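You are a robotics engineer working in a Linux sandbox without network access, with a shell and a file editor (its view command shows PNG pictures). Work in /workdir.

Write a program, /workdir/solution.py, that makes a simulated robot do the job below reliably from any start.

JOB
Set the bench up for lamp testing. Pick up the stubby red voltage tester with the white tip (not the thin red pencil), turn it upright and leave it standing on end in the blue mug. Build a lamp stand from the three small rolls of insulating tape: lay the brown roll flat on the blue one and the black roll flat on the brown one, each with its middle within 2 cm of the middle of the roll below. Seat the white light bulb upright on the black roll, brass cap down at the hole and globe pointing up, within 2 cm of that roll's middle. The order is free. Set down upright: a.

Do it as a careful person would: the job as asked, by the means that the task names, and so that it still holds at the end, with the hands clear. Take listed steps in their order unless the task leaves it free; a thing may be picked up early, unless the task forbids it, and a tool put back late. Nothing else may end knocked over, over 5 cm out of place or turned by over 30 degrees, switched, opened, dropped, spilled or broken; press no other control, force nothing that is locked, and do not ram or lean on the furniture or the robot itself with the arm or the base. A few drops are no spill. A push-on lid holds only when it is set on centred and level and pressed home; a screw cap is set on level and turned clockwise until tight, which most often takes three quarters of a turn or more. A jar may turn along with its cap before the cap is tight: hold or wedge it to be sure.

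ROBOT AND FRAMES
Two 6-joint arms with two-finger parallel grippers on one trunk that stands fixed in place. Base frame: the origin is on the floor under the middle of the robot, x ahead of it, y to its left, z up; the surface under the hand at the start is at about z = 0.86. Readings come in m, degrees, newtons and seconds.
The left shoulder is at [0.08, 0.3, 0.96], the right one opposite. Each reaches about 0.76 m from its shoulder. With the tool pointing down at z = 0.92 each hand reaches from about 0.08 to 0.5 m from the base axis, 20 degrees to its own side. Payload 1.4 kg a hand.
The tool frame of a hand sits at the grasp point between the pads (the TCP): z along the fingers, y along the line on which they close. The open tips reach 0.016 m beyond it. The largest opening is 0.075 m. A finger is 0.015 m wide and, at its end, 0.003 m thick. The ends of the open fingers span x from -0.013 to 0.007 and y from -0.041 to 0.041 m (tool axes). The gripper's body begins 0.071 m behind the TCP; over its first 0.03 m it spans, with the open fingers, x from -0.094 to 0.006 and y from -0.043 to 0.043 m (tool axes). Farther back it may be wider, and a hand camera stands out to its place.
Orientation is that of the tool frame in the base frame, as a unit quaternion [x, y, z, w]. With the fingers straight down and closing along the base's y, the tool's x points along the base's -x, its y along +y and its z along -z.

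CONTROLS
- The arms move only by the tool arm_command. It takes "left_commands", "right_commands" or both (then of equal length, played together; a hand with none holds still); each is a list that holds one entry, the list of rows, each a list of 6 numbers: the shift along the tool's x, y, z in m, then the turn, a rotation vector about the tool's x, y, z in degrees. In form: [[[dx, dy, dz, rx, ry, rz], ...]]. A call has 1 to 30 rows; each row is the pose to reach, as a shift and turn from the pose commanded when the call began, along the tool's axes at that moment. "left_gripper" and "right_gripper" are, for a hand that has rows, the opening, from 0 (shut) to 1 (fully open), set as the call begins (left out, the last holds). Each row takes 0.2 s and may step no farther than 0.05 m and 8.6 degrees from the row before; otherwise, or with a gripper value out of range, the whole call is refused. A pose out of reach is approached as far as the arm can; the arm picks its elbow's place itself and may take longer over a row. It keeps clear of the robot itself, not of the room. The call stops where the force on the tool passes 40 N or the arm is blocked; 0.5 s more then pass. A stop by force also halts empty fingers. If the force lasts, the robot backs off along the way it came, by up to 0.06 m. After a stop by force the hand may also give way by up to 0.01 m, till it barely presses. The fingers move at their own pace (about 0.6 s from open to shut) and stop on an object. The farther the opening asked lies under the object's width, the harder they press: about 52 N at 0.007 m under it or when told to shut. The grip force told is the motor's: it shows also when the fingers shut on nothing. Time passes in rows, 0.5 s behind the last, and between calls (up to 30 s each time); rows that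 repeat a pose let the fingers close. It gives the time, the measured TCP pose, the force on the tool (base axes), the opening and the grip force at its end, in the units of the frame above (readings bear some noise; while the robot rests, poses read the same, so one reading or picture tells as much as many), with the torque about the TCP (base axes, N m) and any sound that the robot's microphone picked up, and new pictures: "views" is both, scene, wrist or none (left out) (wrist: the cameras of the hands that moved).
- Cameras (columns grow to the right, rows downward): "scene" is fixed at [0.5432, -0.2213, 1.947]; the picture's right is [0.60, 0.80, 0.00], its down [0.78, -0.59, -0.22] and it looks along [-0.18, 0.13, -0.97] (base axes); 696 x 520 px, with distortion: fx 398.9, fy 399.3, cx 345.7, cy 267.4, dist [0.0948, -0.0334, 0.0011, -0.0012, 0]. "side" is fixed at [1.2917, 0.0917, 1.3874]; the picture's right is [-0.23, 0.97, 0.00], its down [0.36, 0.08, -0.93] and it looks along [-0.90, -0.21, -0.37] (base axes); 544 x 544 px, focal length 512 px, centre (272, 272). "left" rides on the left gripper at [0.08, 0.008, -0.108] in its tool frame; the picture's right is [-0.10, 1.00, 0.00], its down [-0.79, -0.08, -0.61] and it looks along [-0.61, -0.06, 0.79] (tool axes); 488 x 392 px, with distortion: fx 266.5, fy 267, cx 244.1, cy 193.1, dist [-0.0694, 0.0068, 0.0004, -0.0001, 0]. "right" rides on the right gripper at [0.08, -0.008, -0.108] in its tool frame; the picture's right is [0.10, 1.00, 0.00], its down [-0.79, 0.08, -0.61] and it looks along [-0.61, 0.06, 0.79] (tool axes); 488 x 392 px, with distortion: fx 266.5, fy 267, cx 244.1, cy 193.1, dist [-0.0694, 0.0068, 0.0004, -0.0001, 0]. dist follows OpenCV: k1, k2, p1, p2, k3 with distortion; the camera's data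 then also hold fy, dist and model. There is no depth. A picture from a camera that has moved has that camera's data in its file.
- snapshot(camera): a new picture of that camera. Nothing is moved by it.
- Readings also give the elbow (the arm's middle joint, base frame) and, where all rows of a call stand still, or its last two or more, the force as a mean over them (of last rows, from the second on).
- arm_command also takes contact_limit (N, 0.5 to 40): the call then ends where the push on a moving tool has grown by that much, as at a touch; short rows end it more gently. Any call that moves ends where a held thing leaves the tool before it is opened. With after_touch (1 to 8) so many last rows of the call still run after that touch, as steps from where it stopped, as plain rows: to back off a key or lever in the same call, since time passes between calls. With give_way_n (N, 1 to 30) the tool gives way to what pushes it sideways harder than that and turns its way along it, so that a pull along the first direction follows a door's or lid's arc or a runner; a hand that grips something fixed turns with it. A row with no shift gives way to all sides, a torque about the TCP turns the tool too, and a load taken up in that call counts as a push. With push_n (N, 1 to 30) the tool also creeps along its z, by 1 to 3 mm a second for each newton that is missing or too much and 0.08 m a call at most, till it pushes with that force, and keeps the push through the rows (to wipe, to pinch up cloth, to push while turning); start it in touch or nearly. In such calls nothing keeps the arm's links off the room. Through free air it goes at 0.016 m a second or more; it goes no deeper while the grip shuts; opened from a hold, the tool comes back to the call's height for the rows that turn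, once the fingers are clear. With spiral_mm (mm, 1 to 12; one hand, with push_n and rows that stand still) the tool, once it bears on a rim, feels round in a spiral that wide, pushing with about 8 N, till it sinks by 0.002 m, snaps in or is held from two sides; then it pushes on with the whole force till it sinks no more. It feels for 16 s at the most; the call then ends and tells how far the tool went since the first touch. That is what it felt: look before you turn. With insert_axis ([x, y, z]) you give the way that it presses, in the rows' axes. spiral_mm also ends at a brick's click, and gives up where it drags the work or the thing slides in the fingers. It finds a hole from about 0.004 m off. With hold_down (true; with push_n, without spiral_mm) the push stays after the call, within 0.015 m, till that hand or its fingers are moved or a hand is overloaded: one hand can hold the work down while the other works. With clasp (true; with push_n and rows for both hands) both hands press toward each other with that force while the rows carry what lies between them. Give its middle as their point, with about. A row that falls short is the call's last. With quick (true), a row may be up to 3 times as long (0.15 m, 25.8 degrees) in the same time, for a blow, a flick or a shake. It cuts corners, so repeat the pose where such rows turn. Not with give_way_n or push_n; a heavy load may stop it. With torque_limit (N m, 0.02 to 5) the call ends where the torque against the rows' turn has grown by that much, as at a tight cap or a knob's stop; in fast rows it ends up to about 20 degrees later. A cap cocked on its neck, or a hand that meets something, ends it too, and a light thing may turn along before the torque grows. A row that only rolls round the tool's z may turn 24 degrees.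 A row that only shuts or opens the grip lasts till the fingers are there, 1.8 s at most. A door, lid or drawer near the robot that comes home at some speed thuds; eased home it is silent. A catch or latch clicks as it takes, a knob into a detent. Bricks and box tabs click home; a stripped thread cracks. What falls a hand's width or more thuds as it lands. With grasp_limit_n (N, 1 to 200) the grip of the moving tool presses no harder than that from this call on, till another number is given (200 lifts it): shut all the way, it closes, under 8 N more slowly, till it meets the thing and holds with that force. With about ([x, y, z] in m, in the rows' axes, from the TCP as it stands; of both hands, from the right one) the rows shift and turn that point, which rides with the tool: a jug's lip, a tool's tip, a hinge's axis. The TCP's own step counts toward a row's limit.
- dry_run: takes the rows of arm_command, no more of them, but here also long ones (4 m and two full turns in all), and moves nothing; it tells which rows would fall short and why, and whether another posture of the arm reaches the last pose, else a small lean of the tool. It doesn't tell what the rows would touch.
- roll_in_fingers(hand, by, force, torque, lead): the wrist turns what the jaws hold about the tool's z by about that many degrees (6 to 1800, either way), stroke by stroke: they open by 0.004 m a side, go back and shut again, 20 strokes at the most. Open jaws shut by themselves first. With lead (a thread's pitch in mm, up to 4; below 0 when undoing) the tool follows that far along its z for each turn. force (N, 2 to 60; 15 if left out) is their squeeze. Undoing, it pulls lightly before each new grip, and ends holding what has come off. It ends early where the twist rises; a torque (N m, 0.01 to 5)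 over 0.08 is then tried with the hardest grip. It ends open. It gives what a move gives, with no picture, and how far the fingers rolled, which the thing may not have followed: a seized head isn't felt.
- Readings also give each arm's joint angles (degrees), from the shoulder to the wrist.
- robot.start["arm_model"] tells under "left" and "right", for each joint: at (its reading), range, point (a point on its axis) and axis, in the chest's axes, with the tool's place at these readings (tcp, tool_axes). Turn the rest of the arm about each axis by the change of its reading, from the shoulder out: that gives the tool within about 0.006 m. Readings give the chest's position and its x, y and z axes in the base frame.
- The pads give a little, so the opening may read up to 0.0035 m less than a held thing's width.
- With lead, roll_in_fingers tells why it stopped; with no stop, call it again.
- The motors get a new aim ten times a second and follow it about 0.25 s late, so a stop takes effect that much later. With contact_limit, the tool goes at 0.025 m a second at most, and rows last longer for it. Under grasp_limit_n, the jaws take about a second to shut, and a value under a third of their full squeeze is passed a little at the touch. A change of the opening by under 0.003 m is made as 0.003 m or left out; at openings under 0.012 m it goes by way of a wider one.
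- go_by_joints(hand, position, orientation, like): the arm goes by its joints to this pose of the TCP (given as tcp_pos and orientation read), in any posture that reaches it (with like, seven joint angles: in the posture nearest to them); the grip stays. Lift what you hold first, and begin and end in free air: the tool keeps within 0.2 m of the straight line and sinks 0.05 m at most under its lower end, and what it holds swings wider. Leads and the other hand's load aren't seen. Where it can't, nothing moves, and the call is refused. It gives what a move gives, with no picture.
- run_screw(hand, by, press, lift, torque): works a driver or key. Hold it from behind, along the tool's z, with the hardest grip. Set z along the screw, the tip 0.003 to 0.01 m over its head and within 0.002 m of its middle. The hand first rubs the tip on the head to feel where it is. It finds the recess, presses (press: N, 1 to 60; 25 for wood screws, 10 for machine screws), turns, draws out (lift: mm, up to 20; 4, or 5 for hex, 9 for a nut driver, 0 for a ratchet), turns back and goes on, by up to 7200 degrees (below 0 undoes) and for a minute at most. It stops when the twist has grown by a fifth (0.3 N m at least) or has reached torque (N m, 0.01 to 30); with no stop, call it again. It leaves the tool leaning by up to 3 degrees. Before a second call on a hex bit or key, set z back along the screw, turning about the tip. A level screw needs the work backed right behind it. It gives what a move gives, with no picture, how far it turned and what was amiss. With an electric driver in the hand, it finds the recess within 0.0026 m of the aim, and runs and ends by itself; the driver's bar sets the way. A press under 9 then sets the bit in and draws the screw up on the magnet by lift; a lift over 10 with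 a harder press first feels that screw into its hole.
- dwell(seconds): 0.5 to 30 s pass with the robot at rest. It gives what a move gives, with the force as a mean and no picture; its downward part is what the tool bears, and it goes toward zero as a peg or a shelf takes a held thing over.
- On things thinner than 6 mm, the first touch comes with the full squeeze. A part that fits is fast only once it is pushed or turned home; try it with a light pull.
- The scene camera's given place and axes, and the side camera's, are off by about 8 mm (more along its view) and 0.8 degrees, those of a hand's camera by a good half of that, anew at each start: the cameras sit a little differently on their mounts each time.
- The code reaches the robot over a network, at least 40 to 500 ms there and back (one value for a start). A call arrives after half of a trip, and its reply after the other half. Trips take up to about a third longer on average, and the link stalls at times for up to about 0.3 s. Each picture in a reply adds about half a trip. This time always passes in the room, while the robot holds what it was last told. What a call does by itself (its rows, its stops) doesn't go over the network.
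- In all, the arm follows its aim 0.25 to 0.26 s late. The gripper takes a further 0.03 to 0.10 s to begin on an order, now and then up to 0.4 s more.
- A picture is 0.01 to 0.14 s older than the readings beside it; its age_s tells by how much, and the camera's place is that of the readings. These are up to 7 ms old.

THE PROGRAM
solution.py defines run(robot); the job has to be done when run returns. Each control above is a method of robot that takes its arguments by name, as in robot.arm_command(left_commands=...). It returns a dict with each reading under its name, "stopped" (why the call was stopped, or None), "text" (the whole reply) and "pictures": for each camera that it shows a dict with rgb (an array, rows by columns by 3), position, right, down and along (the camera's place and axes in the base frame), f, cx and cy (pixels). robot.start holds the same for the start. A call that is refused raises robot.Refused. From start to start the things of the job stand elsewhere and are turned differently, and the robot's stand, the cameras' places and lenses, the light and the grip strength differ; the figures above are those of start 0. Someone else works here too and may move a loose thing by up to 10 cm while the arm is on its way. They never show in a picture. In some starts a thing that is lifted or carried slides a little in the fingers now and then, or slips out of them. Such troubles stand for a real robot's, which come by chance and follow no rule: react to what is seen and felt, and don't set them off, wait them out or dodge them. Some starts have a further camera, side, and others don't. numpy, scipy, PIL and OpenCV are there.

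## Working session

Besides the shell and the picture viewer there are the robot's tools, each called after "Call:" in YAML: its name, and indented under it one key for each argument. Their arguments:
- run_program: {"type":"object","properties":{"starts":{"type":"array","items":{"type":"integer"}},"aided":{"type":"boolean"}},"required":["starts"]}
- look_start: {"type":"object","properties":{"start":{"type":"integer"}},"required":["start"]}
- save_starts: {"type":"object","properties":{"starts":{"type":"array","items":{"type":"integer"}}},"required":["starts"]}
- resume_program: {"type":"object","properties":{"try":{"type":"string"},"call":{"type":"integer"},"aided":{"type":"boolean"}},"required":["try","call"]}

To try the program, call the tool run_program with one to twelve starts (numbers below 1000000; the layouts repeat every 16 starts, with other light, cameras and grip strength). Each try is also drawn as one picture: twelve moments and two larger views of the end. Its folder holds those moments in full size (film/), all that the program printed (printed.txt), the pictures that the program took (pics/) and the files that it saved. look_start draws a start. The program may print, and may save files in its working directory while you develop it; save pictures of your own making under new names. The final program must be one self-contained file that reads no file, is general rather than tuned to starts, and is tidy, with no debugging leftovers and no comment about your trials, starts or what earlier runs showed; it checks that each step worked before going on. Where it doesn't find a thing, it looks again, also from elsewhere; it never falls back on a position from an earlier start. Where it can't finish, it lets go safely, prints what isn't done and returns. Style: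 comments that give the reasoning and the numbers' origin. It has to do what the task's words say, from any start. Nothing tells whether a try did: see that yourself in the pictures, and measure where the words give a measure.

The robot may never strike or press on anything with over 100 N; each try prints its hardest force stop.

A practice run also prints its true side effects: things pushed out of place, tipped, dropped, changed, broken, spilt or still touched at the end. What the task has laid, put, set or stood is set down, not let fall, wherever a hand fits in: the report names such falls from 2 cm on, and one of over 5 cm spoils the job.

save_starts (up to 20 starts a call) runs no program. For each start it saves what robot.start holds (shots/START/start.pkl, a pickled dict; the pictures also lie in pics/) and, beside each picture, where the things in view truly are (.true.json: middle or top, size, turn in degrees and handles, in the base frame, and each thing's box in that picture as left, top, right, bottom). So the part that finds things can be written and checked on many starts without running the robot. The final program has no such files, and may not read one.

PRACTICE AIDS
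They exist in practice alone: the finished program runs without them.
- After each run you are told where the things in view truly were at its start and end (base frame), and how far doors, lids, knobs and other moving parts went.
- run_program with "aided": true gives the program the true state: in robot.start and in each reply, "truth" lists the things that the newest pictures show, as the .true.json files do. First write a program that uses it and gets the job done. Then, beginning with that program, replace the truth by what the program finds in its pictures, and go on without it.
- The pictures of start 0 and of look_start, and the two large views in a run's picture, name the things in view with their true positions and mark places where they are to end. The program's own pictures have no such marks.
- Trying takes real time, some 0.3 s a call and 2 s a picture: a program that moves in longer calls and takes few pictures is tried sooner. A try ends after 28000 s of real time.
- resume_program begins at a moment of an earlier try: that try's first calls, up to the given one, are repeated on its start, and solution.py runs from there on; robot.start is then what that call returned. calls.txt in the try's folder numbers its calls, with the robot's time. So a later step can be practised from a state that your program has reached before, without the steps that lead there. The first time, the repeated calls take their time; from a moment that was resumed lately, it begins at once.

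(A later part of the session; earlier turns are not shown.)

```bash
cd /workdir/dev && ls -la && cat build.sh && wc -l p*.py debug.py && sh build.sh && wc -l ../solution.py
```

```text
total 134364
drwxr-xr-x 2 agent agent      4096 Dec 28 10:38 .
drwxr-xr-x 8 agent agent      4096 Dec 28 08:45 ..
-rw-r--r-- 1 agent agent       215 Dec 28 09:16 build.sh
-rw-r--r-- 1 agent agent      5660 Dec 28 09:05 cal_dims.py
-rw-r--r-- 1 agent agent      3414 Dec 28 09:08 cal_tester.py
-rw-r--r-- 1 agent agent      2190 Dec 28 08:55 cal_tips.py
-rw-r--r-- 1 agent agent      1814 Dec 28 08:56 cal_tips2.py
-rw-r--r-- 1 agent agent      3069 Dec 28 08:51 collect.py
-rw-r--r-- 1 agent agent      6185 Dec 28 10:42 debug.py
-rw-r--r-- 1 agent agent       299 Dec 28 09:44 ed.py
-rw-r--r-- 1 agent agent 137334272 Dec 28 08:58 fits.pkl
-rw-r--r-- 1 agent agent      1854 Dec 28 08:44 kin.py
-rw-r--r-- 1 agent agent      2812 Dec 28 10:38 lib.py
-rw-r--r-- 1 agent agent       758 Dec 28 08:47 mont.py
-rw-r--r-- 1 agent agent       247 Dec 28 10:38 multi.sh
-rw-r--r-- 1 agent agent      6156 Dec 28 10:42 p1_geom.py
-rw-r--r-- 1 agent agent     22435 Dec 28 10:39 p2_see.py
-rw-r--r-- 1 agent agent      8980 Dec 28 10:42 p3_hand.py
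-rw-r--r-- 1 agent agent     15281 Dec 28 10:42 p4_bench.py
-rw-r--r-- 1 agent agent     14267 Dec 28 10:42 p5_plan.py
-rw-r--r-- 1 agent agent     14631 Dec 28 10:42 p6_job.py
-rw-r--r-- 1 agent agent      2451 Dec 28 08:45 probe1.py
-rw-r--r-- 1 agent agent      1613 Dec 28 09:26 probe2.py
-rw-r--r-- 1 agent agent      1107 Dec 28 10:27 probe3.py
-rw-r--r-- 1 agent agent       240 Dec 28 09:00 show2.py
-rw-r--r-- 1 agent agent       374 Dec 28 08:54 show_collect.py
-rw-r--r-- 1 agent agent      1326 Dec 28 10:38 t_bench.py
-rw-r--r-- 1 agent agent      1059 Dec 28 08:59 t_col.py
-rw-r--r-- 1 agent agent      1867 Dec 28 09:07 t_fit.py
-rw-r--r-- 1 agent agent       998 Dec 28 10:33 t_joint.py
-rw-r--r-- 1 agent agent       567 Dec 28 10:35 t_joint2.py
-rw-r--r-- 1 agent agent       874 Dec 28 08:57 t_mount.py
-rw-r--r-- 1 agent agent      1780 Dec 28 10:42 t_plan.py
-rw-r--r-- 1 agent agent       957 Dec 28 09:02 t_reach.py
-rw-r--r-- 1 agent agent       953 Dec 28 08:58 t_scene.py
-rw-r--r-- 1 agent agent       671 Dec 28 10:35 t_tip.py
-rw-r--r-- 1 agent agent      2181 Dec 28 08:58 t_wrist.py
-rw-r--r-- 1 agent agent     12858 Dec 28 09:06 truecams.pkl
-rw-r--r-- 1 agent agent       574 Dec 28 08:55 z.py
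-rw-r--r-- 1 agent agent      1121 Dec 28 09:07 z2.py
cd /workdir/dev
if [ "$1" = final ]; then cat p[0-9]_*.py > ../solution.py; else cat p[0-9]_*.py debug.py > ../solution.py; fi
python -c "import ast;ast.parse(open('../solution.py').read())" && wc -l ../solution.py
  155 p1_geom.py
  416 p2_see.py
  179 p3_hand.py
  273 p4_bench.py
  243 p5_plan.py
  301 p6_job.py
   41 probe1.py
   28 probe2.py
   18 probe3.py
   87 debug.py
 1741 total
1654 ../solution.py
1654 ../solution.py
```

```bash
cd /workdir/dev && cat p1_geom.py p3_hand.py
```

```text
import contextlib
import itertools
import math
from dataclasses import dataclass

import cv2
import numpy as np
from scipy.spatial.distance import cdist
from scipy.spatial.transform import Rotation

# ----------------------------------------------------------------------------- geometry

UP = np.array([0.0, 0.0, 1.0])
TABLE = 0.86                       # height of the bench top, from the job's description
POINT_DOWN = np.diag([-1.0, 1.0, -1.0])


def unit(v):
    return v / np.linalg.norm(v, axis=-1, keepdims=True)


def turn(vector):
    """Rotation matrix of a rotation vector in radians."""
    return cv2.Rodrigues(np.asarray(vector, float))[0]


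def turn_vector(matrix):
    return Rotation.from_matrix(matrix).as_rotvec()


def about(axis, degrees):
    """Rotation about the x, y or z axis (0, 1, 2)."""
    return turn(np.eye(3)[axis] * math.radians(degrees))


def swing_onto(a, b):
    """The smallest rotation that takes unit vector a to unit vector b."""
    axis = np.cross(a, b)
    sine = np.linalg.norm(axis)
    return turn(axis / sine * math.atan2(sine, a @ b)) if sine > 1e-9 else np.eye(3)


def heading(v):
    return math.degrees(math.atan2(v[1], v[0]))


def level(degrees):
    """Horizontal unit vector with the given heading."""
    return np.array([math.cos(math.radians(degrees)), math.sin(math.radians(degrees)), 0.0])


def angle_between(a, b):
    return math.degrees(math.acos(np.clip(a @ b, -1.0, 1.0)))


def apart(a, b):
    """Horizontal distance."""
    return math.hypot(a[0] - b[0], a[1] - b[1])


class Pose:
    """A place p and the axes R (columns) of a frame."""

    def __init__(self, p, R=np.eye(3)):
        self.p, self.R = np.array(p, float), np.array(R, float)

    def __matmul__(self, other):
        return Pose(self.p + self.R @ other.p, self.R @ other.R)

    def inverse(self):
        return Pose(-self.R.T @ self.p, self.R.T)

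    def apply(self, points):
        return np.asarray(points) @ self.R.T + self.p

    def shifted(self, shift):
        return Pose(self.p + shift, self.R)


def tool_axes(head, tilt, swing=0.0, roll=0.0):
    """Fingers leaning `tilt` degrees from straight down toward `head`, then swung to the
    left of that and rolled about themselves: the order of the arm's own wrist joints."""
    return about(2, head) @ about(1, -tilt) @ about(0, swing) @ POINT_DOWN @ about(2, roll)


def wrist_angles(R, head):
    """Tilt, swing and roll that give the axes R in tool_axes(head, ...)."""
    R = about(2, -head) @ R
    x, z = R[:, 0], R[:, 2]
    tilt = math.atan2(z[0], -z[2])
    x0 = np.array([-math.cos(tilt), 0.0, -math.sin(tilt)])
    roll = math.atan2(x @ np.cross(z, x0), x @ x0)
    return np.degrees([tilt, math.asin(np.clip(z[1], -1.0, 1.0)), roll])


class Arm:
    """Closed-form kinematics. The lengths are those between the axes in start["arm_model"]."""

    UPPER, FORE, FORE_KINK = 0.264, 0.2522, 13.76
    SHOULDER_OUT, WRIST_DROP, WRIST_TO_TCP = 0.02, 0.074, np.array([0.044, 0.0, 0.1663])

    def __init__(self, start, name):
        chest, model = np.array(start["chest position"]), start["arm_model"][name]
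        self.foot = chest + [*model["point"][0][:2], 0.0]      # on the first axis, at shoulder height

    def head_to(self, point):
        return heading(point - self.foot)

    def joints(self, pose):
        """The six joint angles for a pose: heading, shoulder, elbow, and the wrist's pitch, swing
        and roll. Also how many metres the arm is short of full stretch; the angles always keep
        5 mm of that, since a straight elbow cannot be steered."""
        centre = pose.p - pose.R @ self.WRIST_TO_TCP
        head = self.head_to(centre)
        tilt, swing, roll = wrist_angles(pose.R, head)
        out = apart(centre, self.foot) - self.SHOULDER_OUT - self.WRIST_DROP * math.sin(math.radians(tilt))
        rise = centre[2] - self.foot[2] + self.WRIST_DROP * math.cos(math.radians(tilt))
        a, b, span = self.UPPER, self.FORE, math.hypot(out, rise)
        bend = math.acos(max(-1.0, (min(span, a + b - 0.005) ** 2 - a * a - b * b) / (2 * a * b)))
        shoulder = math.degrees(math.atan2(out, rise) - math.atan2(b * math.sin(bend), a + b * math.cos(bend)))
        elbow = math.degrees(bend) + self.FORE_KINK
        return np.array([head, shoulder, elbow, 180.0 - tilt - shoulder - elbow, swing, roll]), a + b - span

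    def links(self, q):
        """The elbow's place, the wrist's place and the tool's pose at these joint angles."""
        def link(length, from_up):
            return length * (math.sin(math.radians(from_up)) * level(q[0]) + math.cos(math.radians(from_up)) * UP)

        elbow = self.foot + link(self.SHOULDER_OUT, 90) + link(self.UPPER, q[1])
        wrist = elbow + link(self.FORE, q[1] + q[2] - self.FORE_KINK)
        R = tool_axes(q[0], 180.0 - q[1:4].sum(), q[4], q[5])
        return elbow, wrist, Pose(wrist + link(self.WRIST_DROP, q[1:4].sum()) + R @ self.WRIST_TO_TCP, R)

    def slack(self, pose):
        """The room in degrees to the nearest joint limit, negative out of reach. Two millimetres
        short of full stretch count as one degree."""
        q, spare = self.joints(pose)
        return min(500 * spare, q[1] + 88, 118 - q[1], 175 - q[2], 88 - abs(q[3]), 88 - abs(q[4]), 118 - abs(q[5]))

    def polar(self, pose):
        head = self.head_to(pose.p)
        return np.array([head, apart(pose.p, self.foot), pose.p[2], *wrist_angles(pose.R, head)])

    def from_polar(self, c):
        return Pose([*(self.foot + c[1] * level(c[0]))[:2], c[2]], tool_axes(c[0], *c[3:]))

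    def between(self, a, b, step=0.025, step_degrees=6.0):
        """Poses from a (left out) to b. Blending in polar coordinates round the arm's first
        axis keeps the way within reach, and never rolls the wrist through its stop."""
        ca, cb = self.polar(a), self.polar(b)
        d = cb - ca
        length = math.hypot(math.radians(d[0]) * max(ca[1], cb[1]), d[1], d[2])
        angle = abs(d[0]) + np.linalg.norm(d[3:])
        n = max(1, math.ceil(max(length / step, angle / step_degrees)))
        return [self.from_polar(ca + d * i / n) for i in range(1, n + 1)]


# ----------------------------------------------------------------------------- a hand

class Trouble(Exception):
    """A step did not go as planned. The bench is then surveyed anew and the step begun again."""


OPEN = 0.075                               # the largest opening
PAD = np.array([-0.002, 0.0, 0.006])       # the middle of the fingers' last 2 cm, in the tool frame
# Friction makes each joint trail its command, by about these degrees, measured with slow moves.
# The shoulder also sags a little.
TRAIL = np.array([0.15, 0.55, 0.2, 0.2, 0.22, 0.22])
SAG = np.array([0.0, 0.2, 0.0, 0.0, 0.0, 0.0])
FINGER_BALLS = 6                           # so many of the first balls below may come down to the bench


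def hand_balls(width):
    """Balls (x, y, z, radius) in the tool frame that enclose fingers, body, camera and wrist."""
    y = width / 2
    paired = [(-0.001, y + 0.002, 0.008, 0.008), (-0.008, y + 0.004, -0.012, 0.014),
              (-0.014, y + 0.006, -0.036, 0.02), (-0.014, y + 0.013, -0.064, 0.02),
              (-0.05, y + 0.013, -0.066, 0.02), (-0.025, 0.035, -0.1, 0.033), (-0.065, 0.035, -0.1, 0.033),
              (0.083, 0.012, -0.117, 0.022)]
    single = [(0.04, 0.0, -0.135, 0.025), (-0.044, 0.0, -0.16, 0.045)]
    return np.array([(x, side * y, z, r) for x, y, z, r in paired for side in (-1, 1)] + single)


def placed(balls, pose):
    return np.c_[pose.apply(balls[:, :3]), balls[:, 3]]


class Hand:
    """One arm with its gripper and camera. Its poses are those in the bench's frame, which is
    the base frame as the scene camera sees it. The motors' readings are off from that by
    `shift` and `twist`, which each look at known things brings up to date."""

    def __init__(self, robot, name):
        self.robot, self.name = robot, name
        self.arm = Arm(robot.start, name)
        self.shot, self.wood = robot.start["pictures"][name], None
        self.mount, self.mount_score, self.gallery = nominal_mount(name), 0.0, [self.shot]
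        self.load, self.hold = None, None        # the held thing's name and its pose in the tool frame
        self.note(robot.start)
        self.shift, self.twist = np.zeros(3), np.zeros(3)
        self.lose_alignment()
        self.stand_still()
        # Swung aside and drawn in, the arm hides nothing of the bench from the scene camera.
        self.parking = self.arm.from_polar([65 if name == "left" else -65, 0.3, TABLE + 0.16, 15, 0, 0])

    def note(self, reply):
        self.reading = Pose(reply[self.name + "_tcp_pos"],
                            Rotation.from_quat(reply[self.name + "_orientation"]).as_matrix())
        self.width = reply[self.name + "_gripper_width"]

    def stand_still(self):
        self.aim = self.reading        # the pose last commanded, from which rows count
        self.wish = self.reading       # the same before friction was allowed for
        self.lead = np.zeros(6)        # how far each joint's command is ahead of the wish
        self.lag = np.zeros(3)         # what the wish has to add to the goal, as settling found out

    def lose_alignment(self):
        """Readings and scene camera together are off by some 15 mm and 3 degrees, as described."""
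        self.doubt = np.diag([0.015] * 3 + [math.radians(3)] * 3) ** 2      # covariance of shift and twist
        self.doubt_at = self.reading

    def grow_doubt(self):
        """The errors change with the posture: by a few per cent of each move and turn."""
        moved = np.linalg.norm(self.reading.p - self.doubt_at.p)
        turned = np.linalg.norm(turn_vector(self.reading.R @ self.doubt_at.R.T))
        growth = [0.002 + 0.025 * moved + 0.008 * turned] * 3 + [0.005 + 0.03 * moved + 0.03 * turned] * 3
        self.doubt, self.doubt_at = self.doubt + np.diag(growth) ** 2, self.reading

    def yaw(self, pose):
        """The twist comes from the joints, so it turns with the arm's first axis."""
        return about(2, self.arm.head_to(pose.p))

    @property
    def pose(self):
        return Pose(self.reading.p + self.shift, turn(self.yaw(self.reading) @ self.twist) @ self.reading.R)

    def as_read(self, pose):
        return Pose(pose.p - self.shift, turn(-self.yaw(pose) @ self.twist) @ pose.R)

    def correct(self, shift, twist):
        self.shift = self.shift + shift
        self.twist = self.twist + self.yaw(self.reading).T @ twist

    def slack(self, pose):
        return self.arm.slack(self.as_read(pose))

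    def spare_reach(self, pose):
        return self.arm.joints(self.as_read(pose))[1]

    def within_reach(self, pose):
        """The pose, if need be tipped back about the bottom of its load, which adds reach."""
        pivot = pose.p.copy()
        if self.load:
            pivot[2] = (pose @ self.hold).apply(SHAPES[self.load].corners())[:, 2].min()
        tip_back = Pose(pivot, turn(math.radians(3) * level(self.arm.head_to(pivot) - 90))) @ Pose(-pivot)
        for _ in range(15):
            if self.spare_reach(pose) < 0.014:
                pose = tip_back @ pose
        return pose

    def balls(self, pose, width=None):
        """Balls that enclose the hand at this pose and the forearm behind it."""
        elbow, wrist, _ = self.arm.links(self.arm.joints(pose)[0])
        forearm = np.c_[np.linspace(wrist, elbow, 5), np.full(5, 0.045)]
        return np.vstack([placed(hand_balls(self.width if width is None else width), pose), forearm])

    def command(self, path, **options):
        back = self.aim.inverse()
        rows = [[*(back @ pose).p.tolist(), *np.degrees(turn_vector((back @ pose).R)).tolist()] for pose in path]
        try:
            reply = self.robot.arm_command(**{self.name + "_commands": [rows]}, **options)
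        except self.robot.Refused as refusal:
            self.wish = self.aim
            raise Trouble(f"a move was refused: {refusal}") from refusal
        before, self.aim = self.width, path[-1]
        self.note(reply)
        if reply["stopped"] or np.linalg.norm(self.aim.p - self.reading.p) > 0.04:
            self.stand_still()
        if self.load and self.width < 0.5 * before:
            lost, self.load = self.load, None
            raise Trouble(f"the {lost} slipped out of the fingers")
        if reply["stopped"]:
            raise Trouble(f"the {self.name} arm was stopped: {reply['stopped']}")
        return reply

    def move(self, *goals, step=0.025):
        """Goes through the goals. Each joint's command leads by its trail, on the side it turns to."""
        wishes = [self.wish]
        for goal in goals:
            wishes += self.arm.between(wishes[-1], self.as_read(goal).shifted(self.lag), step)
        angles, path = [self.arm.joints(wish)[0] for wish in wishes], []
        for before, q in zip(angles, angles[1:] + angles[-1:]):
            self.lead = np.clip(self.lead + 8 * (q - before), -TRAIL, TRAIL)
            path.append(self.arm.links(q + self.lead - SAG)[2])
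        self.wish = wishes[-1]
        for first in range(0, len(path), 30):        # a call takes 30 rows
            self.command(path[first:first + 30])

    def settle(self, goal, height=(-0.002, 0.002), tries=4):
        """Goes slowly to the goal, then adds what is still missing to the wish, till the hand is
        within 1.2 mm along the jaws, 2.5 mm across them and in the given range of height. The
        addition is capped, so that the soft arm presses only lightly on whatever stops it early."""
        jaws = unit(goal.R[:, 1] * [1, 1, 0])
        axes = np.array([jaws, np.cross(UP, jaws), UP])
        low, high = np.array([[-0.0012, -0.0025, height[0]], [0.0012, 0.0025, height[1]]])
        self.move(goal, step=0.007)
        for _ in range(tries):
            off = axes @ (self.pose.p - goal.p)
            off *= (off < low) | (off > high)
            if not off.any():
                break
            self.lag = np.clip(self.lag - off @ axes, -0.018, 0.018)
            self.move(goal, step=0.003)

    def grip(self, width, **options):
        self.command([self.aim] * 3, **{self.name + "_gripper": width / OPEN}, **options)

    def shoot(self):
        """Takes a new picture. The first ones with open fingers serve to measure the camera's mount."""
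        self.shot = self.command([self.aim], views="wrist")["pictures"][self.name]
        self.grow_doubt()
        if self.mount_score < 0.65 and self.width > OPEN - 0.002 and len(self.gallery) < 5:
            self.gallery.append(self.shot)
            mount, score = measure_mount(self.name, self.gallery, OPEN)
            if score > max(self.mount_score, 0.35):
                self.mount, self.mount_score = mount, score

    def picture(self):
        """The last picture, without the parts that the hand itself covers."""
        picture = Picture(self.shot, self.pose @ self.mount, self.wood, shade=0.9)
        self.wood = picture.wood
        for part in finger_parts(self.width) + [GRIPPER_BODY]:
            picture.block(self.pose.apply(part))
        return picture
```

```bash
cd /workdir/dev && cat p2_see.py
```

```text
# ----------------------------------------------------------------------------- the things

def drum(*rings):
    """Corners of a convex body of revolution about z, from its (radius, height) rings."""
    a = np.linspace(0, 2 * np.pi, 36, endpoint=False)
    return np.vstack([np.c_[r * np.cos(a), r * np.sin(a), np.full(a.size, z)] for r, z in rings])


def beam(rounding, *cuts):
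    """Corners of a convex body along z with rounded edges, from its (half x, half y, z) cuts."""
    ball = unit(np.array([v for v in itertools.product((-1, 0, 1), repeat=3) if any(v)], float))
    inner = np.array([[sx * (x - rounding), sy * (y - rounding), z + end * rounding]
                      for (x, y, z), end in zip(cuts, (1, -1)) for sx in (-1, 1) for sy in (-1, 1)])
    return (inner[:, None] + rounding * ball).reshape(-1, 3)


def ring(radius, height, size, count=12):
    """Balls (x, y, z, radius) round the z axis."""
    return np.c_[drum((radius, height))[::36 // count], np.full(count, size)]


def along_axis(*heights):
    return np.array([[0.0, 0.0, z] for z in heights])


def on_top(radius, height, colour):
    """Marks on a circle that faces up."""
    return drum((radius, height))[::3], UP, colour


def on_wall(radius, height, colour):
    """Marks on a circle that faces outward."""
    return drum((radius, height))[::2], drum((1.0, 0.0))[::2], colour


@dataclass
class Shape:
    """A kind of thing. Its frame has z along its axis and the origin in its foot."""
    colour: str
    height: float
    parts: list                 # convex bodies that make up its outline, with their colours
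    marks: list = ()            # points inside the outline, the way they face (None: any) and their colour
    details: list = ()          # small bodies on it, with their colours
    core: np.ndarray = None     # a thin bright circle on it
    balls: np.ndarray = None    # rows of (x, y, z, radius) that fill it, for keeping clear of it
    lying: tuple = None         # on its side: height of the origin, degrees that its axis rises
    tilt_error: float = 1.5     # degrees to which a hand's camera tells how it leans

    def corners(self):
        return np.vstack([corners for corners, _ in self.parts])


# Sizes in metres, measured by fitting these same shapes to pictures of the things.
ROLL_R, ROLL_H = 0.0336, 0.019
MUG_R, MUG_H, MUG_FLOOR = 0.040, 0.095, 0.008
BULB_R, BULB_H, BULB_WAIST = 0.0292, 0.093, 0.067
TESTER_L, TESTER_BODY, TESTER_W, TESTER_H = 0.149, 0.119, 0.024, 0.020
SWITCH = beam(0.001, (0.0012, 0.0123, 0.031), (0.0012, 0.0123, 0.046)) @ about(2, 7) + [0.0155, 0.0, 0.0]
HANDLE = np.array([[0.040 + 0.031 * math.cos(a), 0.0, 0.054 + 0.029 * math.sin(a)]
                   for a in np.radians(np.arange(-60, 61, 30))])      # along the mug's x


def roll_shape(colour):
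    return Shape(colour, ROLL_H, [(drum((ROLL_R, 0.0005), (ROLL_R, ROLL_H - 0.0005)), colour)],
                 marks=[on_top(0.026, ROLL_H, colour), on_top(0.008, ROLL_H, "hole"), on_wall(ROLL_R, ROLL_H / 2, colour)],
                 core=drum((0.0189, ROLL_H)), balls=ring(0.0245, ROLL_H / 2, ROLL_H / 2),
                 lying=(ROLL_R, 0.0), tilt_error=0.5)


SHAPES = {
    "blue roll": roll_shape("blue"),
    "brown roll": roll_shape("brown"),
    "black roll": roll_shape("black"),
    "mug": Shape(
        "glazed", MUG_H, [(drum((0.0376, 0.0027), (MUG_R, MUG_H)), "glazed")],
        marks=[on_top(0.018, MUG_H, "mouth"), on_wall(0.039, 0.06, "blue")],
        balls=np.vstack([ring(0.026, 0.02, 0.016, 9), ring(0.026, 0.055, 0.016, 9), ring(0.033, 0.087, 0.008, 18),
                         np.c_[HANDLE, np.full(len(HANDLE), 0.01)]])),
    "bulb": Shape(
        "white", BULB_H,
        [(drum((0.0215, 0.0), (0.0132, 0.016)), "brass"), (drum((0.0139, 0.016), (0.0168, 0.0257)), "white"),
         (drum((0.0168, 0.0257), (0.0273, 0.051), (BULB_R, BULB_WAIST), (0.0203, 0.0855), (0.0, BULB_H)), "white")],
        marks=[(drum((0.012, 0.05), (0.012, 0.065))[::6], None, "white")],
        balls=np.vstack([[0, 0, 0.064, BULB_R], [0, 0, 0.035, 0.02], ring(0.013, 0.008, 0.008, 6)]),
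        lying=(0.0214, 6.6)),
    "tester": Shape(
        "red", TESTER_L,
        [(beam(0.006, (TESTER_H / 2, TESTER_W / 2, 0.0), (TESTER_H / 2, TESTER_W / 2, TESTER_BODY)), "red"),
         (beam(0.0, (0.0065, 0.0079, TESTER_BODY), (0.0009, 0.0017, TESTER_L)), "tip"),
         (np.vstack([SWITCH, SWITCH - [0.004, 0.0, 0.0]]), "switch")],
        marks=[(along_axis(0.008, 0.06, 0.068, 0.076, 0.112) + [0.008, 0.0, 0.0], None, "red"),
               (along_axis(0.135, 0.141), None, "tip"),
               (along_axis(0.036, 0.0385, 0.041) + [0.0167, 0.0, 0.0], np.array([1.0, 0.0, 0.0]), "switch"),
               (along_axis(-0.012, -0.02) + [0.01, 0.0, 0.0], np.array([0.6, 0.0, 0.8]), "not red")],
        details=[(drum((0.0029, 0.0104)) @ about(1, -90) + [0.0, 0.0, 0.0863], "black"),
                 (drum((0.0050, 0.0104)) @ about(1, -90) + [0.0, 0.0, 0.1033], "black"), (SWITCH, "black")],
        balls=np.c_[along_axis(*np.linspace(0.011, 0.137, 9)), np.full(9, 0.011)],
        lying=(TESTER_H / 2, 0.0)),
}


def standing(x, y, z=TABLE):
    return Pose([x, y, z])


def lying(shape, x, y, head, spin=0):
    """A thing on its side with its middle over (x, y), its axis toward `head`, and its x upward
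    or turned from there by `spin`."""
    height, rise = shape.lying
    R = about(2, head + 180) @ about(1, rise - 90)
    foot = np.array([x, y, 0.0]) - R[:, 2] * shape.height / 2
    return Pose([foot[0], foot[1], TABLE + height], R @ about(2, spin))


def middle(shape, pose):
    return pose.apply([0.0, 0.0, shape.height / 2])


def finger_parts(width):
    """The two fingers in the tool frame, each as a tip and a root, as the hand's camera shows
    them: wedges with a flat pad side that widen toward the gripper's body."""
    joint = [[-0.0265, 0, -0.01], [0.005, 0, -0.01], [0.005, 0.0072, -0.01]]
    tip = [[0.0045, 0, 0.016], [-0.0065, 0, 0.016], [-0.009, 0, 0.014], [0.0045, 0.0022, 0.016]] + joint
    root = [[-0.066, 0, -0.066], [0.006, 0, -0.066], [0.006, 0.031, -0.066]] + joint
    return [(np.array(part) + [0, width / 2, 0]) * [1, side, 1] for part in (tip, root) for side in (-1, 1)]


GRIPPER_BODY = np.array([[x, y, z] for x in (-0.094, 0.008) for y in (-0.07, 0.07) for z in (-0.1, -0.062)])


# ----------------------------------------------------------------------------- pictures

def ramp(x, zero, one):
    return np.clip((x - zero) / (one - zero), 0.0, 1.0)


def sample(image, uv):
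    """Bilinear samples at pixel positions uv (rows, columns, 2)."""
    return cv2.remap(image, uv.astype(np.float32), None, cv2.INTER_LINEAR, borderMode=cv2.BORDER_REPLICATE)


class Picture:
    """One camera picture, with the camera's pose and maps of how well each pixel fits a colour."""

    def __init__(self, data, pose=None, wood=None, shade=0.0):
        self.data = data
        self.pose = pose or Pose(data["position"], np.array([data["right"], data["down"], data["along"]]).T)
        self.f = np.array([data["f"], data.get("fy", data["f"])])
        self.centre = np.array([data["cx"], data["cy"]])
        self.dist = np.array(data.get("dist", np.zeros(5)), float)
        self.rgb = cv2.GaussianBlur(np.asarray(data["rgb"], np.float32), (0, 0), 0.6)
        self.clear = np.zeros(self.rgb.shape[:2], np.float32)     # 0 where something blocks the view
        self.clear[1:-1, 1:-1] = 1
        self.wood, self.shade = self.bench_colour(wood), shade
        self.colours = self.colour_maps()

    def project(self, points):
        c = (np.asarray(points) - self.pose.p) @ self.pose.R
        x, y = (c[..., i] / np.maximum(c[..., 2], 0.01) for i in (0, 1))
        k1, k2, p1, p2, k3 = self.dist
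        r2 = np.minimum(x * x + y * y, 1.8)       # the polynomial holds only inside the picture
        radial = 1 + r2 * (k1 + r2 * (k2 + r2 * k3))
        return self.centre + self.f * np.stack([x * radial + 2 * p1 * x * y + p2 * (r2 + 2 * x * x),
                                                y * radial + p1 * (r2 + 2 * y * y) + 2 * p2 * x * y], -1)

    def depth(self, point):
        return (point - self.pose.p) @ self.pose.R[:, 2]

    def pixels_per_metre(self, point):
        return self.f[0] / max(self.depth(point), 0.03)

    def pixels(self, uv):
        """Index of the nearest pixels. What lies outside falls on the border, which is never clear."""
        height, width = self.clear.shape
        return (np.clip(np.rint(uv[..., 1]), 0, height - 1).astype(int),
                np.clip(np.rint(uv[..., 0]), 0, width - 1).astype(int))

    def block(self, corners):
        hull = cv2.convexHull(np.rint(np.clip(self.project(corners), -2000, 2000)).astype(np.int32))
        cv2.fillConvexPoly(self.clear, hull, 0.0)
        cv2.polylines(self.clear, [hull], True, 0.0, 5)

    def bench_colour(self, fallback):
        """The bench's wood is the reference that takes out each camera's brightness and cast."""
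        x, y = np.meshgrid(np.arange(0.46, 0.8, 0.005), np.arange(-0.5, 0.5, 0.005))
        points = np.c_[x.ravel(), y.ravel(), np.full(x.size, TABLE)]
        at = self.pixels(self.project(points[self.depth(points) > 0.05]))
        rgb = self.rgb[at][self.clear[at] > 0]
        r, g, b = rgb.T + 1
        rgb = rgb[(r > 0.95 * g) & (r < 1.5 * g) & (b < 0.85 * g) & (b > 0.45 * g) & (g > 70) & (r < 245)]
        if len(rgb) > 200:
            return np.median(rgb, axis=0)
        return fallback if fallback is not None else np.array([180.0, 152.0, 105.0])

    def colour_maps(self):
        """Log ratios against the wood, which shading leaves alone. `warm` is about 0.18 on the
        brown roll and 0.65 on the tester; `cool` is 0.35 on anything grey, 1.2 on the blue things
        and -0.75 on brass; `light` is about -0.75 on the brown roll and -1.05 on the black one."""
        r, g, b = np.moveaxis(np.log((self.rgb + 0.04 * self.wood) / (1.04 * self.wood)), -1, 0)
        warm, cool, light = r - g, b - r, (r + g + b) / 3
        blue, red = ramp(cool, 0.6, 0.85), ramp(warm, 0.3, 0.45)
        glazed, tinged = ramp(cool, 0.1, 0.24), ramp(warm, 0.04, 0.11)
        maps = {"blue": blue, "red": red, "glazed": glazed, "mouth": np.maximum(glazed, red),
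                "white": glazed * (1 - blue) * ramp(light, -0.3, -0.05),
                "tip": glazed * (1 - blue) * ramp(light + self.shade, -0.3, -0.05),
                "switch": (1 - red) * ramp(light, -0.2, -0.45), "not red": 1 - red,
                "brown": tinged * (1 - red) * ramp(light, -0.2, -0.45),
                "black": (1 - tinged) * (1 - blue) * ramp(light, -0.5, -0.8),
                "brass": ramp(b - g, -0.15, -0.4), "hole": ramp(light, -0.4, -0.7) * ramp(cool, 0.2, 0.05),
                "finger": ramp(light, -0.2, -0.55),
                "wood": (1 - glazed) * ramp(warm, 0.2, 0.1) * ramp(light, -0.85, -0.55)}
        return {name: m.astype(np.float32) for name, m in maps.items()}


def outline(picture, parts, pose, spacing):
    """Points on the outline of a union of convex parts: per part, its colour, their places
    in space, their pixels and their outward normals in the picture."""
    hulls = []
    for corners, _ in parts:
        points = pose.apply(corners)
        uv = picture.project(points)
        order = cv2.convexHull(uv.astype(np.float32), returnPoints=False).ravel()
        side = np.roll(uv[order], -1, 0) - uv[order]
        length = np.linalg.norm(side, axis=1) + 1e-9
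        hulls.append((points[order], uv[order], np.c_[side[:, 1], -side[:, 0]] / length[:, None], length))
    found = []
    for i, (corners, _, normals, length) in enumerate(hulls):
        ends = np.cumsum(length)
        count = int(np.clip(ends[-1] / spacing, 10, 150))
        at = (np.arange(count) + 0.5) * ends[-1] / count
        k = np.searchsorted(ends, at)
        share = (1 - (ends[k] - at) / length[k])[:, None]
        points = corners[k] * (1 - share) + corners[(k + 1) % len(corners)] * share
        uv, keep = picture.project(points), np.ones(count, bool)
        for j, (_, other_uv, other_normals, _) in enumerate(hulls):
            if j != i:
                beyond = ((uv + normals[k])[:, None] - other_uv) * other_normals
                keep &= beyond.sum(-1).max(1) > 0
        if keep.any():
            found.append((parts[i][1], points[keep], uv[keep], normals[k][keep]))
    return found


def loop_normals(uv):
    """Outward normals of a closed loop of pixels."""
    tangent = np.roll(uv, -1, 0) - np.roll(uv, 1, 0)
    normals = unit(np.c_[tangent[:, 1], -tangent[:, 0]] + 1e-9)
    return normals * np.sign(((uv - uv.mean(0)) * normals).sum())


def is_glancing(picture, shape, pose):
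    """Seen from under 13 degrees, a roll's glossy top mirrors the room and shows no colour."""
    return shape.core is not None and abs(unit(pose.inverse().apply(picture.pose.p) - ROLL_H * UP)[2]) < 0.22


def colour_outline(picture, shape, pose, spacing):
    """Where a thing's colours end: at its outline, or at the foot and sides of a glancing roll."""
    if not is_glancing(picture, shape, pose):
        return outline(picture, shape.parts, pose, spacing)
    eye = pose.inverse().apply(picture.pose.p)
    half = math.degrees(math.acos(ROLL_R / max(math.hypot(*eye[:2]), 0.04)))
    arc = np.array([ROLL_R * level(heading(eye) + a) for a in np.linspace(-half, half, 20)])
    side = along_axis(*np.linspace(0.0005, ROLL_H - 0.0005, 8))
    points = pose.apply(np.vstack([arc[0] + side[:0:-1], arc + side[0], arc[-1] + side[1:]]))
    uv = picture.project(points)
    return [(shape.colour, points[1:-1], uv[1:-1], loop_normals(uv)[1:-1])]


def match(picture, shape, pose, shifts=np.zeros((1, 2))):
    """How well the shape, moved by each pixel shift, fits the picture: 1 is perfect. Its colours
    have to be just inside the outline and on the marks, and not just outside, where wood is best."""
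    scale = picture.pixels_per_metre(middle(shape, pose))
    gap, blue, wood = max(1.5, 0.0035 * scale), picture.colours["blue"], picture.colours["wood"]
    total, seen_total, count = 0.0, 0.0, 1e-6
    for colour, _, uv, normals in colour_outline(picture, shape, pose, 0.005 * scale):
        inner, outer = (picture.pixels((uv + side * gap * normals)[None] + shifts[:, None]) for side in (-1, 1))
        own, seen = picture.colours[colour], picture.clear[inner] * picture.clear[outer]
        ends = np.maximum(1 - own[outer], blue[inner] - blue[outer])      # the mug's blue against a white wall
        edge = own[inner] * (0.6 * ends + 0.4 * wood[outer])
        total, seen_total, count = total + (seen * edge).sum(1), seen_total + seen.sum(1), count + len(uv)
    score = total / (0.85 * seen_total + 0.15 * count) * ramp(seen_total / count, 0.1, 0.3)
    eye = pose.inverse().apply(picture.pose.p)
    for points, normals, colour in shape.marks:
        if normals is not None:
            points = points[(unit(eye - points) * normals).sum(1) > 0.45]     # not at a glancing angle
        if len(points):
            at = picture.pixels(picture.project(pose.apply(points))[None] + shifts[:, None])
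            seen = picture.clear[at]
            share = ((seen * picture.colours[colour][at]).sum(1) + 0.3) / (seen.sum(1) + 0.4)
            score = score * (0.3 + 0.7 * share)
    return score


def peak(profiles, weights):
    """Sub-sample place and height of the best weighted local maximum in each row."""
    left, mid, right = profiles[:, :-2], profiles[:, 1:-1], profiles[:, 2:]
    value = mid * weights[:, 1:-1] * (mid >= left) * (mid >= right)
    k = value.argmax(1)
    a, b, c = (m[np.arange(len(k)), k] for m in (left, mid, right))
    return k + 1 + np.clip(0.5 * (a - c) / np.minimum(a - 2 * b + c, -1e-6), -0.5, 0.5), value.max(1)


def find_edges(picture, shape, pose, reach):
    """Searches `reach` pixels across the outline and the core's circle for the true edges.
    Returns the model's points, normals, the edges' pixels and a weight for each."""
    steps = np.arange(-reach - 2.0, reach + 2.1, 0.5)
    near = np.exp(-0.5 * (steps / (reach + 0.5)) ** 2)
    rows = []
    lines = colour_outline(picture, shape, pose, 2.5) + outline(picture, shape.details, pose, 2.5)
    if shape.core is not None and not is_glancing(picture, shape, pose):
        points = pose.apply(shape.core)
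        lines.append((None, points, picture.project(points), loop_normals(picture.project(points))))
    for colour, points, uv, normals in lines:
        across = uv[:, None] + steps[None, :, None] * normals[:, None]
        rgb = 0.7 * (sample(picture.rgb, across) / picture.wood) ** 1.5     # nearly linear light: unbiased edges
        if colour is None:
            red = rgb[..., 0]
            strength = red - 0.5 * (np.roll(red, 3, 1) + np.roll(red, -3, 1))
            likely = ramp(red - np.maximum(np.roll(red, 4, 1), np.roll(red, -4, 1)), -0.02, 0.04)
        else:
            strength = np.linalg.norm(np.roll(rgb, 1, 1) - np.roll(rgb, -1, 1), axis=-1)
            inside = sample(picture.colours[colour], across)
            before, after = np.roll(inside, 4, 1), np.roll(inside, -4, 1)
            likely = before * (1.1 - after)
        likely[:, :4] = likely[:, -4:] = 0
        at, value = peak(strength, likely * near)
        edge = uv + (steps[0] + 0.5 * at)[:, None] * normals
        seen = picture.clear[picture.pixels(edge + 2 * normals)] * picture.clear[picture.pixels(edge - 2 * normals)]
        rows.append((points, normals, edge, seen * ramp(value, 0.01, 0.06)))
    return [np.concatenate(column) for column in zip(*rows)]


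def refine(picture, shape, pose, slack):
    """Fits the pose to the picture's edges by robust least squares. `slack` gives how far it
    may stray: metres along the base's x, y, z and degrees about the shape's own x, y, z."""
    slack = np.r_[slack[:3], np.radians(slack[3:])]
    first, total = pose, np.zeros(6)
    reach = max(2.5, 0.007 * picture.pixels_per_metre(middle(shape, pose)))
    for share in (1.0, 0.7, 0.45, 0.3, 0.2, 0.1):
        width = max(2.0, reach * share)
        points, normals, edges, weight = find_edges(picture, shape, pose, math.ceil(width))
        pivot, uv = middle(shape, pose), picture.project(points)
        slope = np.stack([((picture.project(points + 1e-5 * e) - uv) * normals).sum(1) / 1e-5 for e in np.eye(3)], 1)
        jacobian = np.c_[slope, np.cross(points - pivot, slope) @ first.R]
        miss, step = ((edges - uv) * normals).sum(1), np.zeros(6)
        for cut in (1.5, 0.8, 0.5, 0.4):
            # Neighbouring edge points err alike, so all of them count as about 25 of 0.5 px.
            w = weight * np.clip(1 - ((miss - jacobian @ step) / max(1.2, cut * width)) ** 2, 0, 1) ** 2
            w = w * min(1.0, 25 / max(weight.sum(), 1)) / 0.5 ** 2
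            step = np.linalg.solve(jacobian.T @ (w[:, None] * jacobian) + np.diag(slack ** -2.0),
                                   jacobian.T @ (w * miss) - total / slack ** 2)
        total += step
        rotation = turn(first.R @ step[3:])
        pose = Pose(pivot + step[:3] + rotation @ (pose.p - pivot), rotation @ pose.R)
    return pose


def search(picture, shape, guesses, span, slack, expected=None):
    """Slides each guessed pose `span` metres either way across the picture, then fits the most
    promising few. Of fits that score alike it prefers the one nearest to the `expected` pose.
    Returns the best (pose, score), or (None, 0)."""
    def merit(entry):
        pose, score = entry
        if expected is None:
            return score
        away = np.linalg.norm(middle(shape, pose) - middle(shape, expected)) / span
        return score * (1 - 0.2 * min(1.0, away + angle_between(pose.R[:, 2], expected.R[:, 2]) / 15))

    present = cv2.integral(picture.colours[shape.colour] * picture.clear)
    height, width = picture.clear.shape
    grid = np.arange(-span, span + 1e-6, 0.003)
    shifts = np.stack(np.meshgrid(grid, grid), -1).reshape(-1, 2)
    corners, ranked = shape.corners(), []
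    for pose in guesses:
        centre = middle(shape, pose)
        if picture.depth(centre) < 0.06:
            continue
        scale, uv = picture.pixels_per_metre(centre), picture.project(pose.apply(corners))
        (x0, y0), (x1, y1) = np.clip([uv.min(0) - span * scale, uv.max(0) + span * scale], 0, [width, height]).astype(int)
        if present[y1, x1] - present[y0, x1] - present[y1, x0] + present[y0, x0] < (0.015 * scale) ** 2:
            continue
        scores = match(picture, shape, pose, shifts * scale)
        best = scores.argmax()
        ranked.append((pose.shifted(picture.pose.R[:, :2] @ shifts[best]), scores[best]))
    fits = [refine(picture, shape, pose, slack) for pose, score in sorted(ranked, key=merit)[-3:] if score > 0.15]
    return max(((pose, match(picture, shape, pose)[0]) for pose in fits), key=merit, default=(None, 0.0))


# ----------------------------------------------------------------------------- the hands' cameras

def nominal_mount(name):
    """The camera in its hand's tool frame, as described; the left is the right's mirror image."""
    side = 1.0 if name == "right" else -1.0
    along = unit(np.array([-0.6088, 0.0594 * side, 0.7911]))
    right = np.array([0.0975 * side, 0.9952, 0.0])
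    right = unit(right - along * (right @ along))
    return Pose([0.08, -0.008 * side, -0.108], np.array([right, np.cross(along, right), along]).T)


def measure_mount(name, pictures, width):
    """The camera sits several millimetres off its described place, more than a roll leaves
    between the open fingers. Its true place follows from where it sees the fingertips.
    The pixelwise maximum of several pictures gives the dark fingers a bright background."""
    mount = nominal_mount(name)
    rgb = np.max([p["rgb"] for p in pictures], axis=0)
    picture = Picture({**pictures[0], "rgb": rgb}, mount)
    picture.wood = np.percentile(rgb[120:200, 140:350].reshape(-1, 3), 60, axis=0)
    picture.colours = picture.colour_maps()
    parts = finger_parts(width)
    tips = Shape("finger", 0.0, [(part, "finger") for part in parts[:2]])
    picture.clear[int(picture.project([-0.02, 0.0, 0.0])[1]):] = 0
    guesses = [Pose(d * mount.R[:, 2]) for d in np.arange(-0.02, 0.021, 0.005)]
    pose, score = search(picture, tips, guesses, 0.015, [0.02, 0.02, 0.02, 0.01, 0.01, 0.3])
    return (pose.inverse() @ mount, score) if pose else (mount, 0.0)
```

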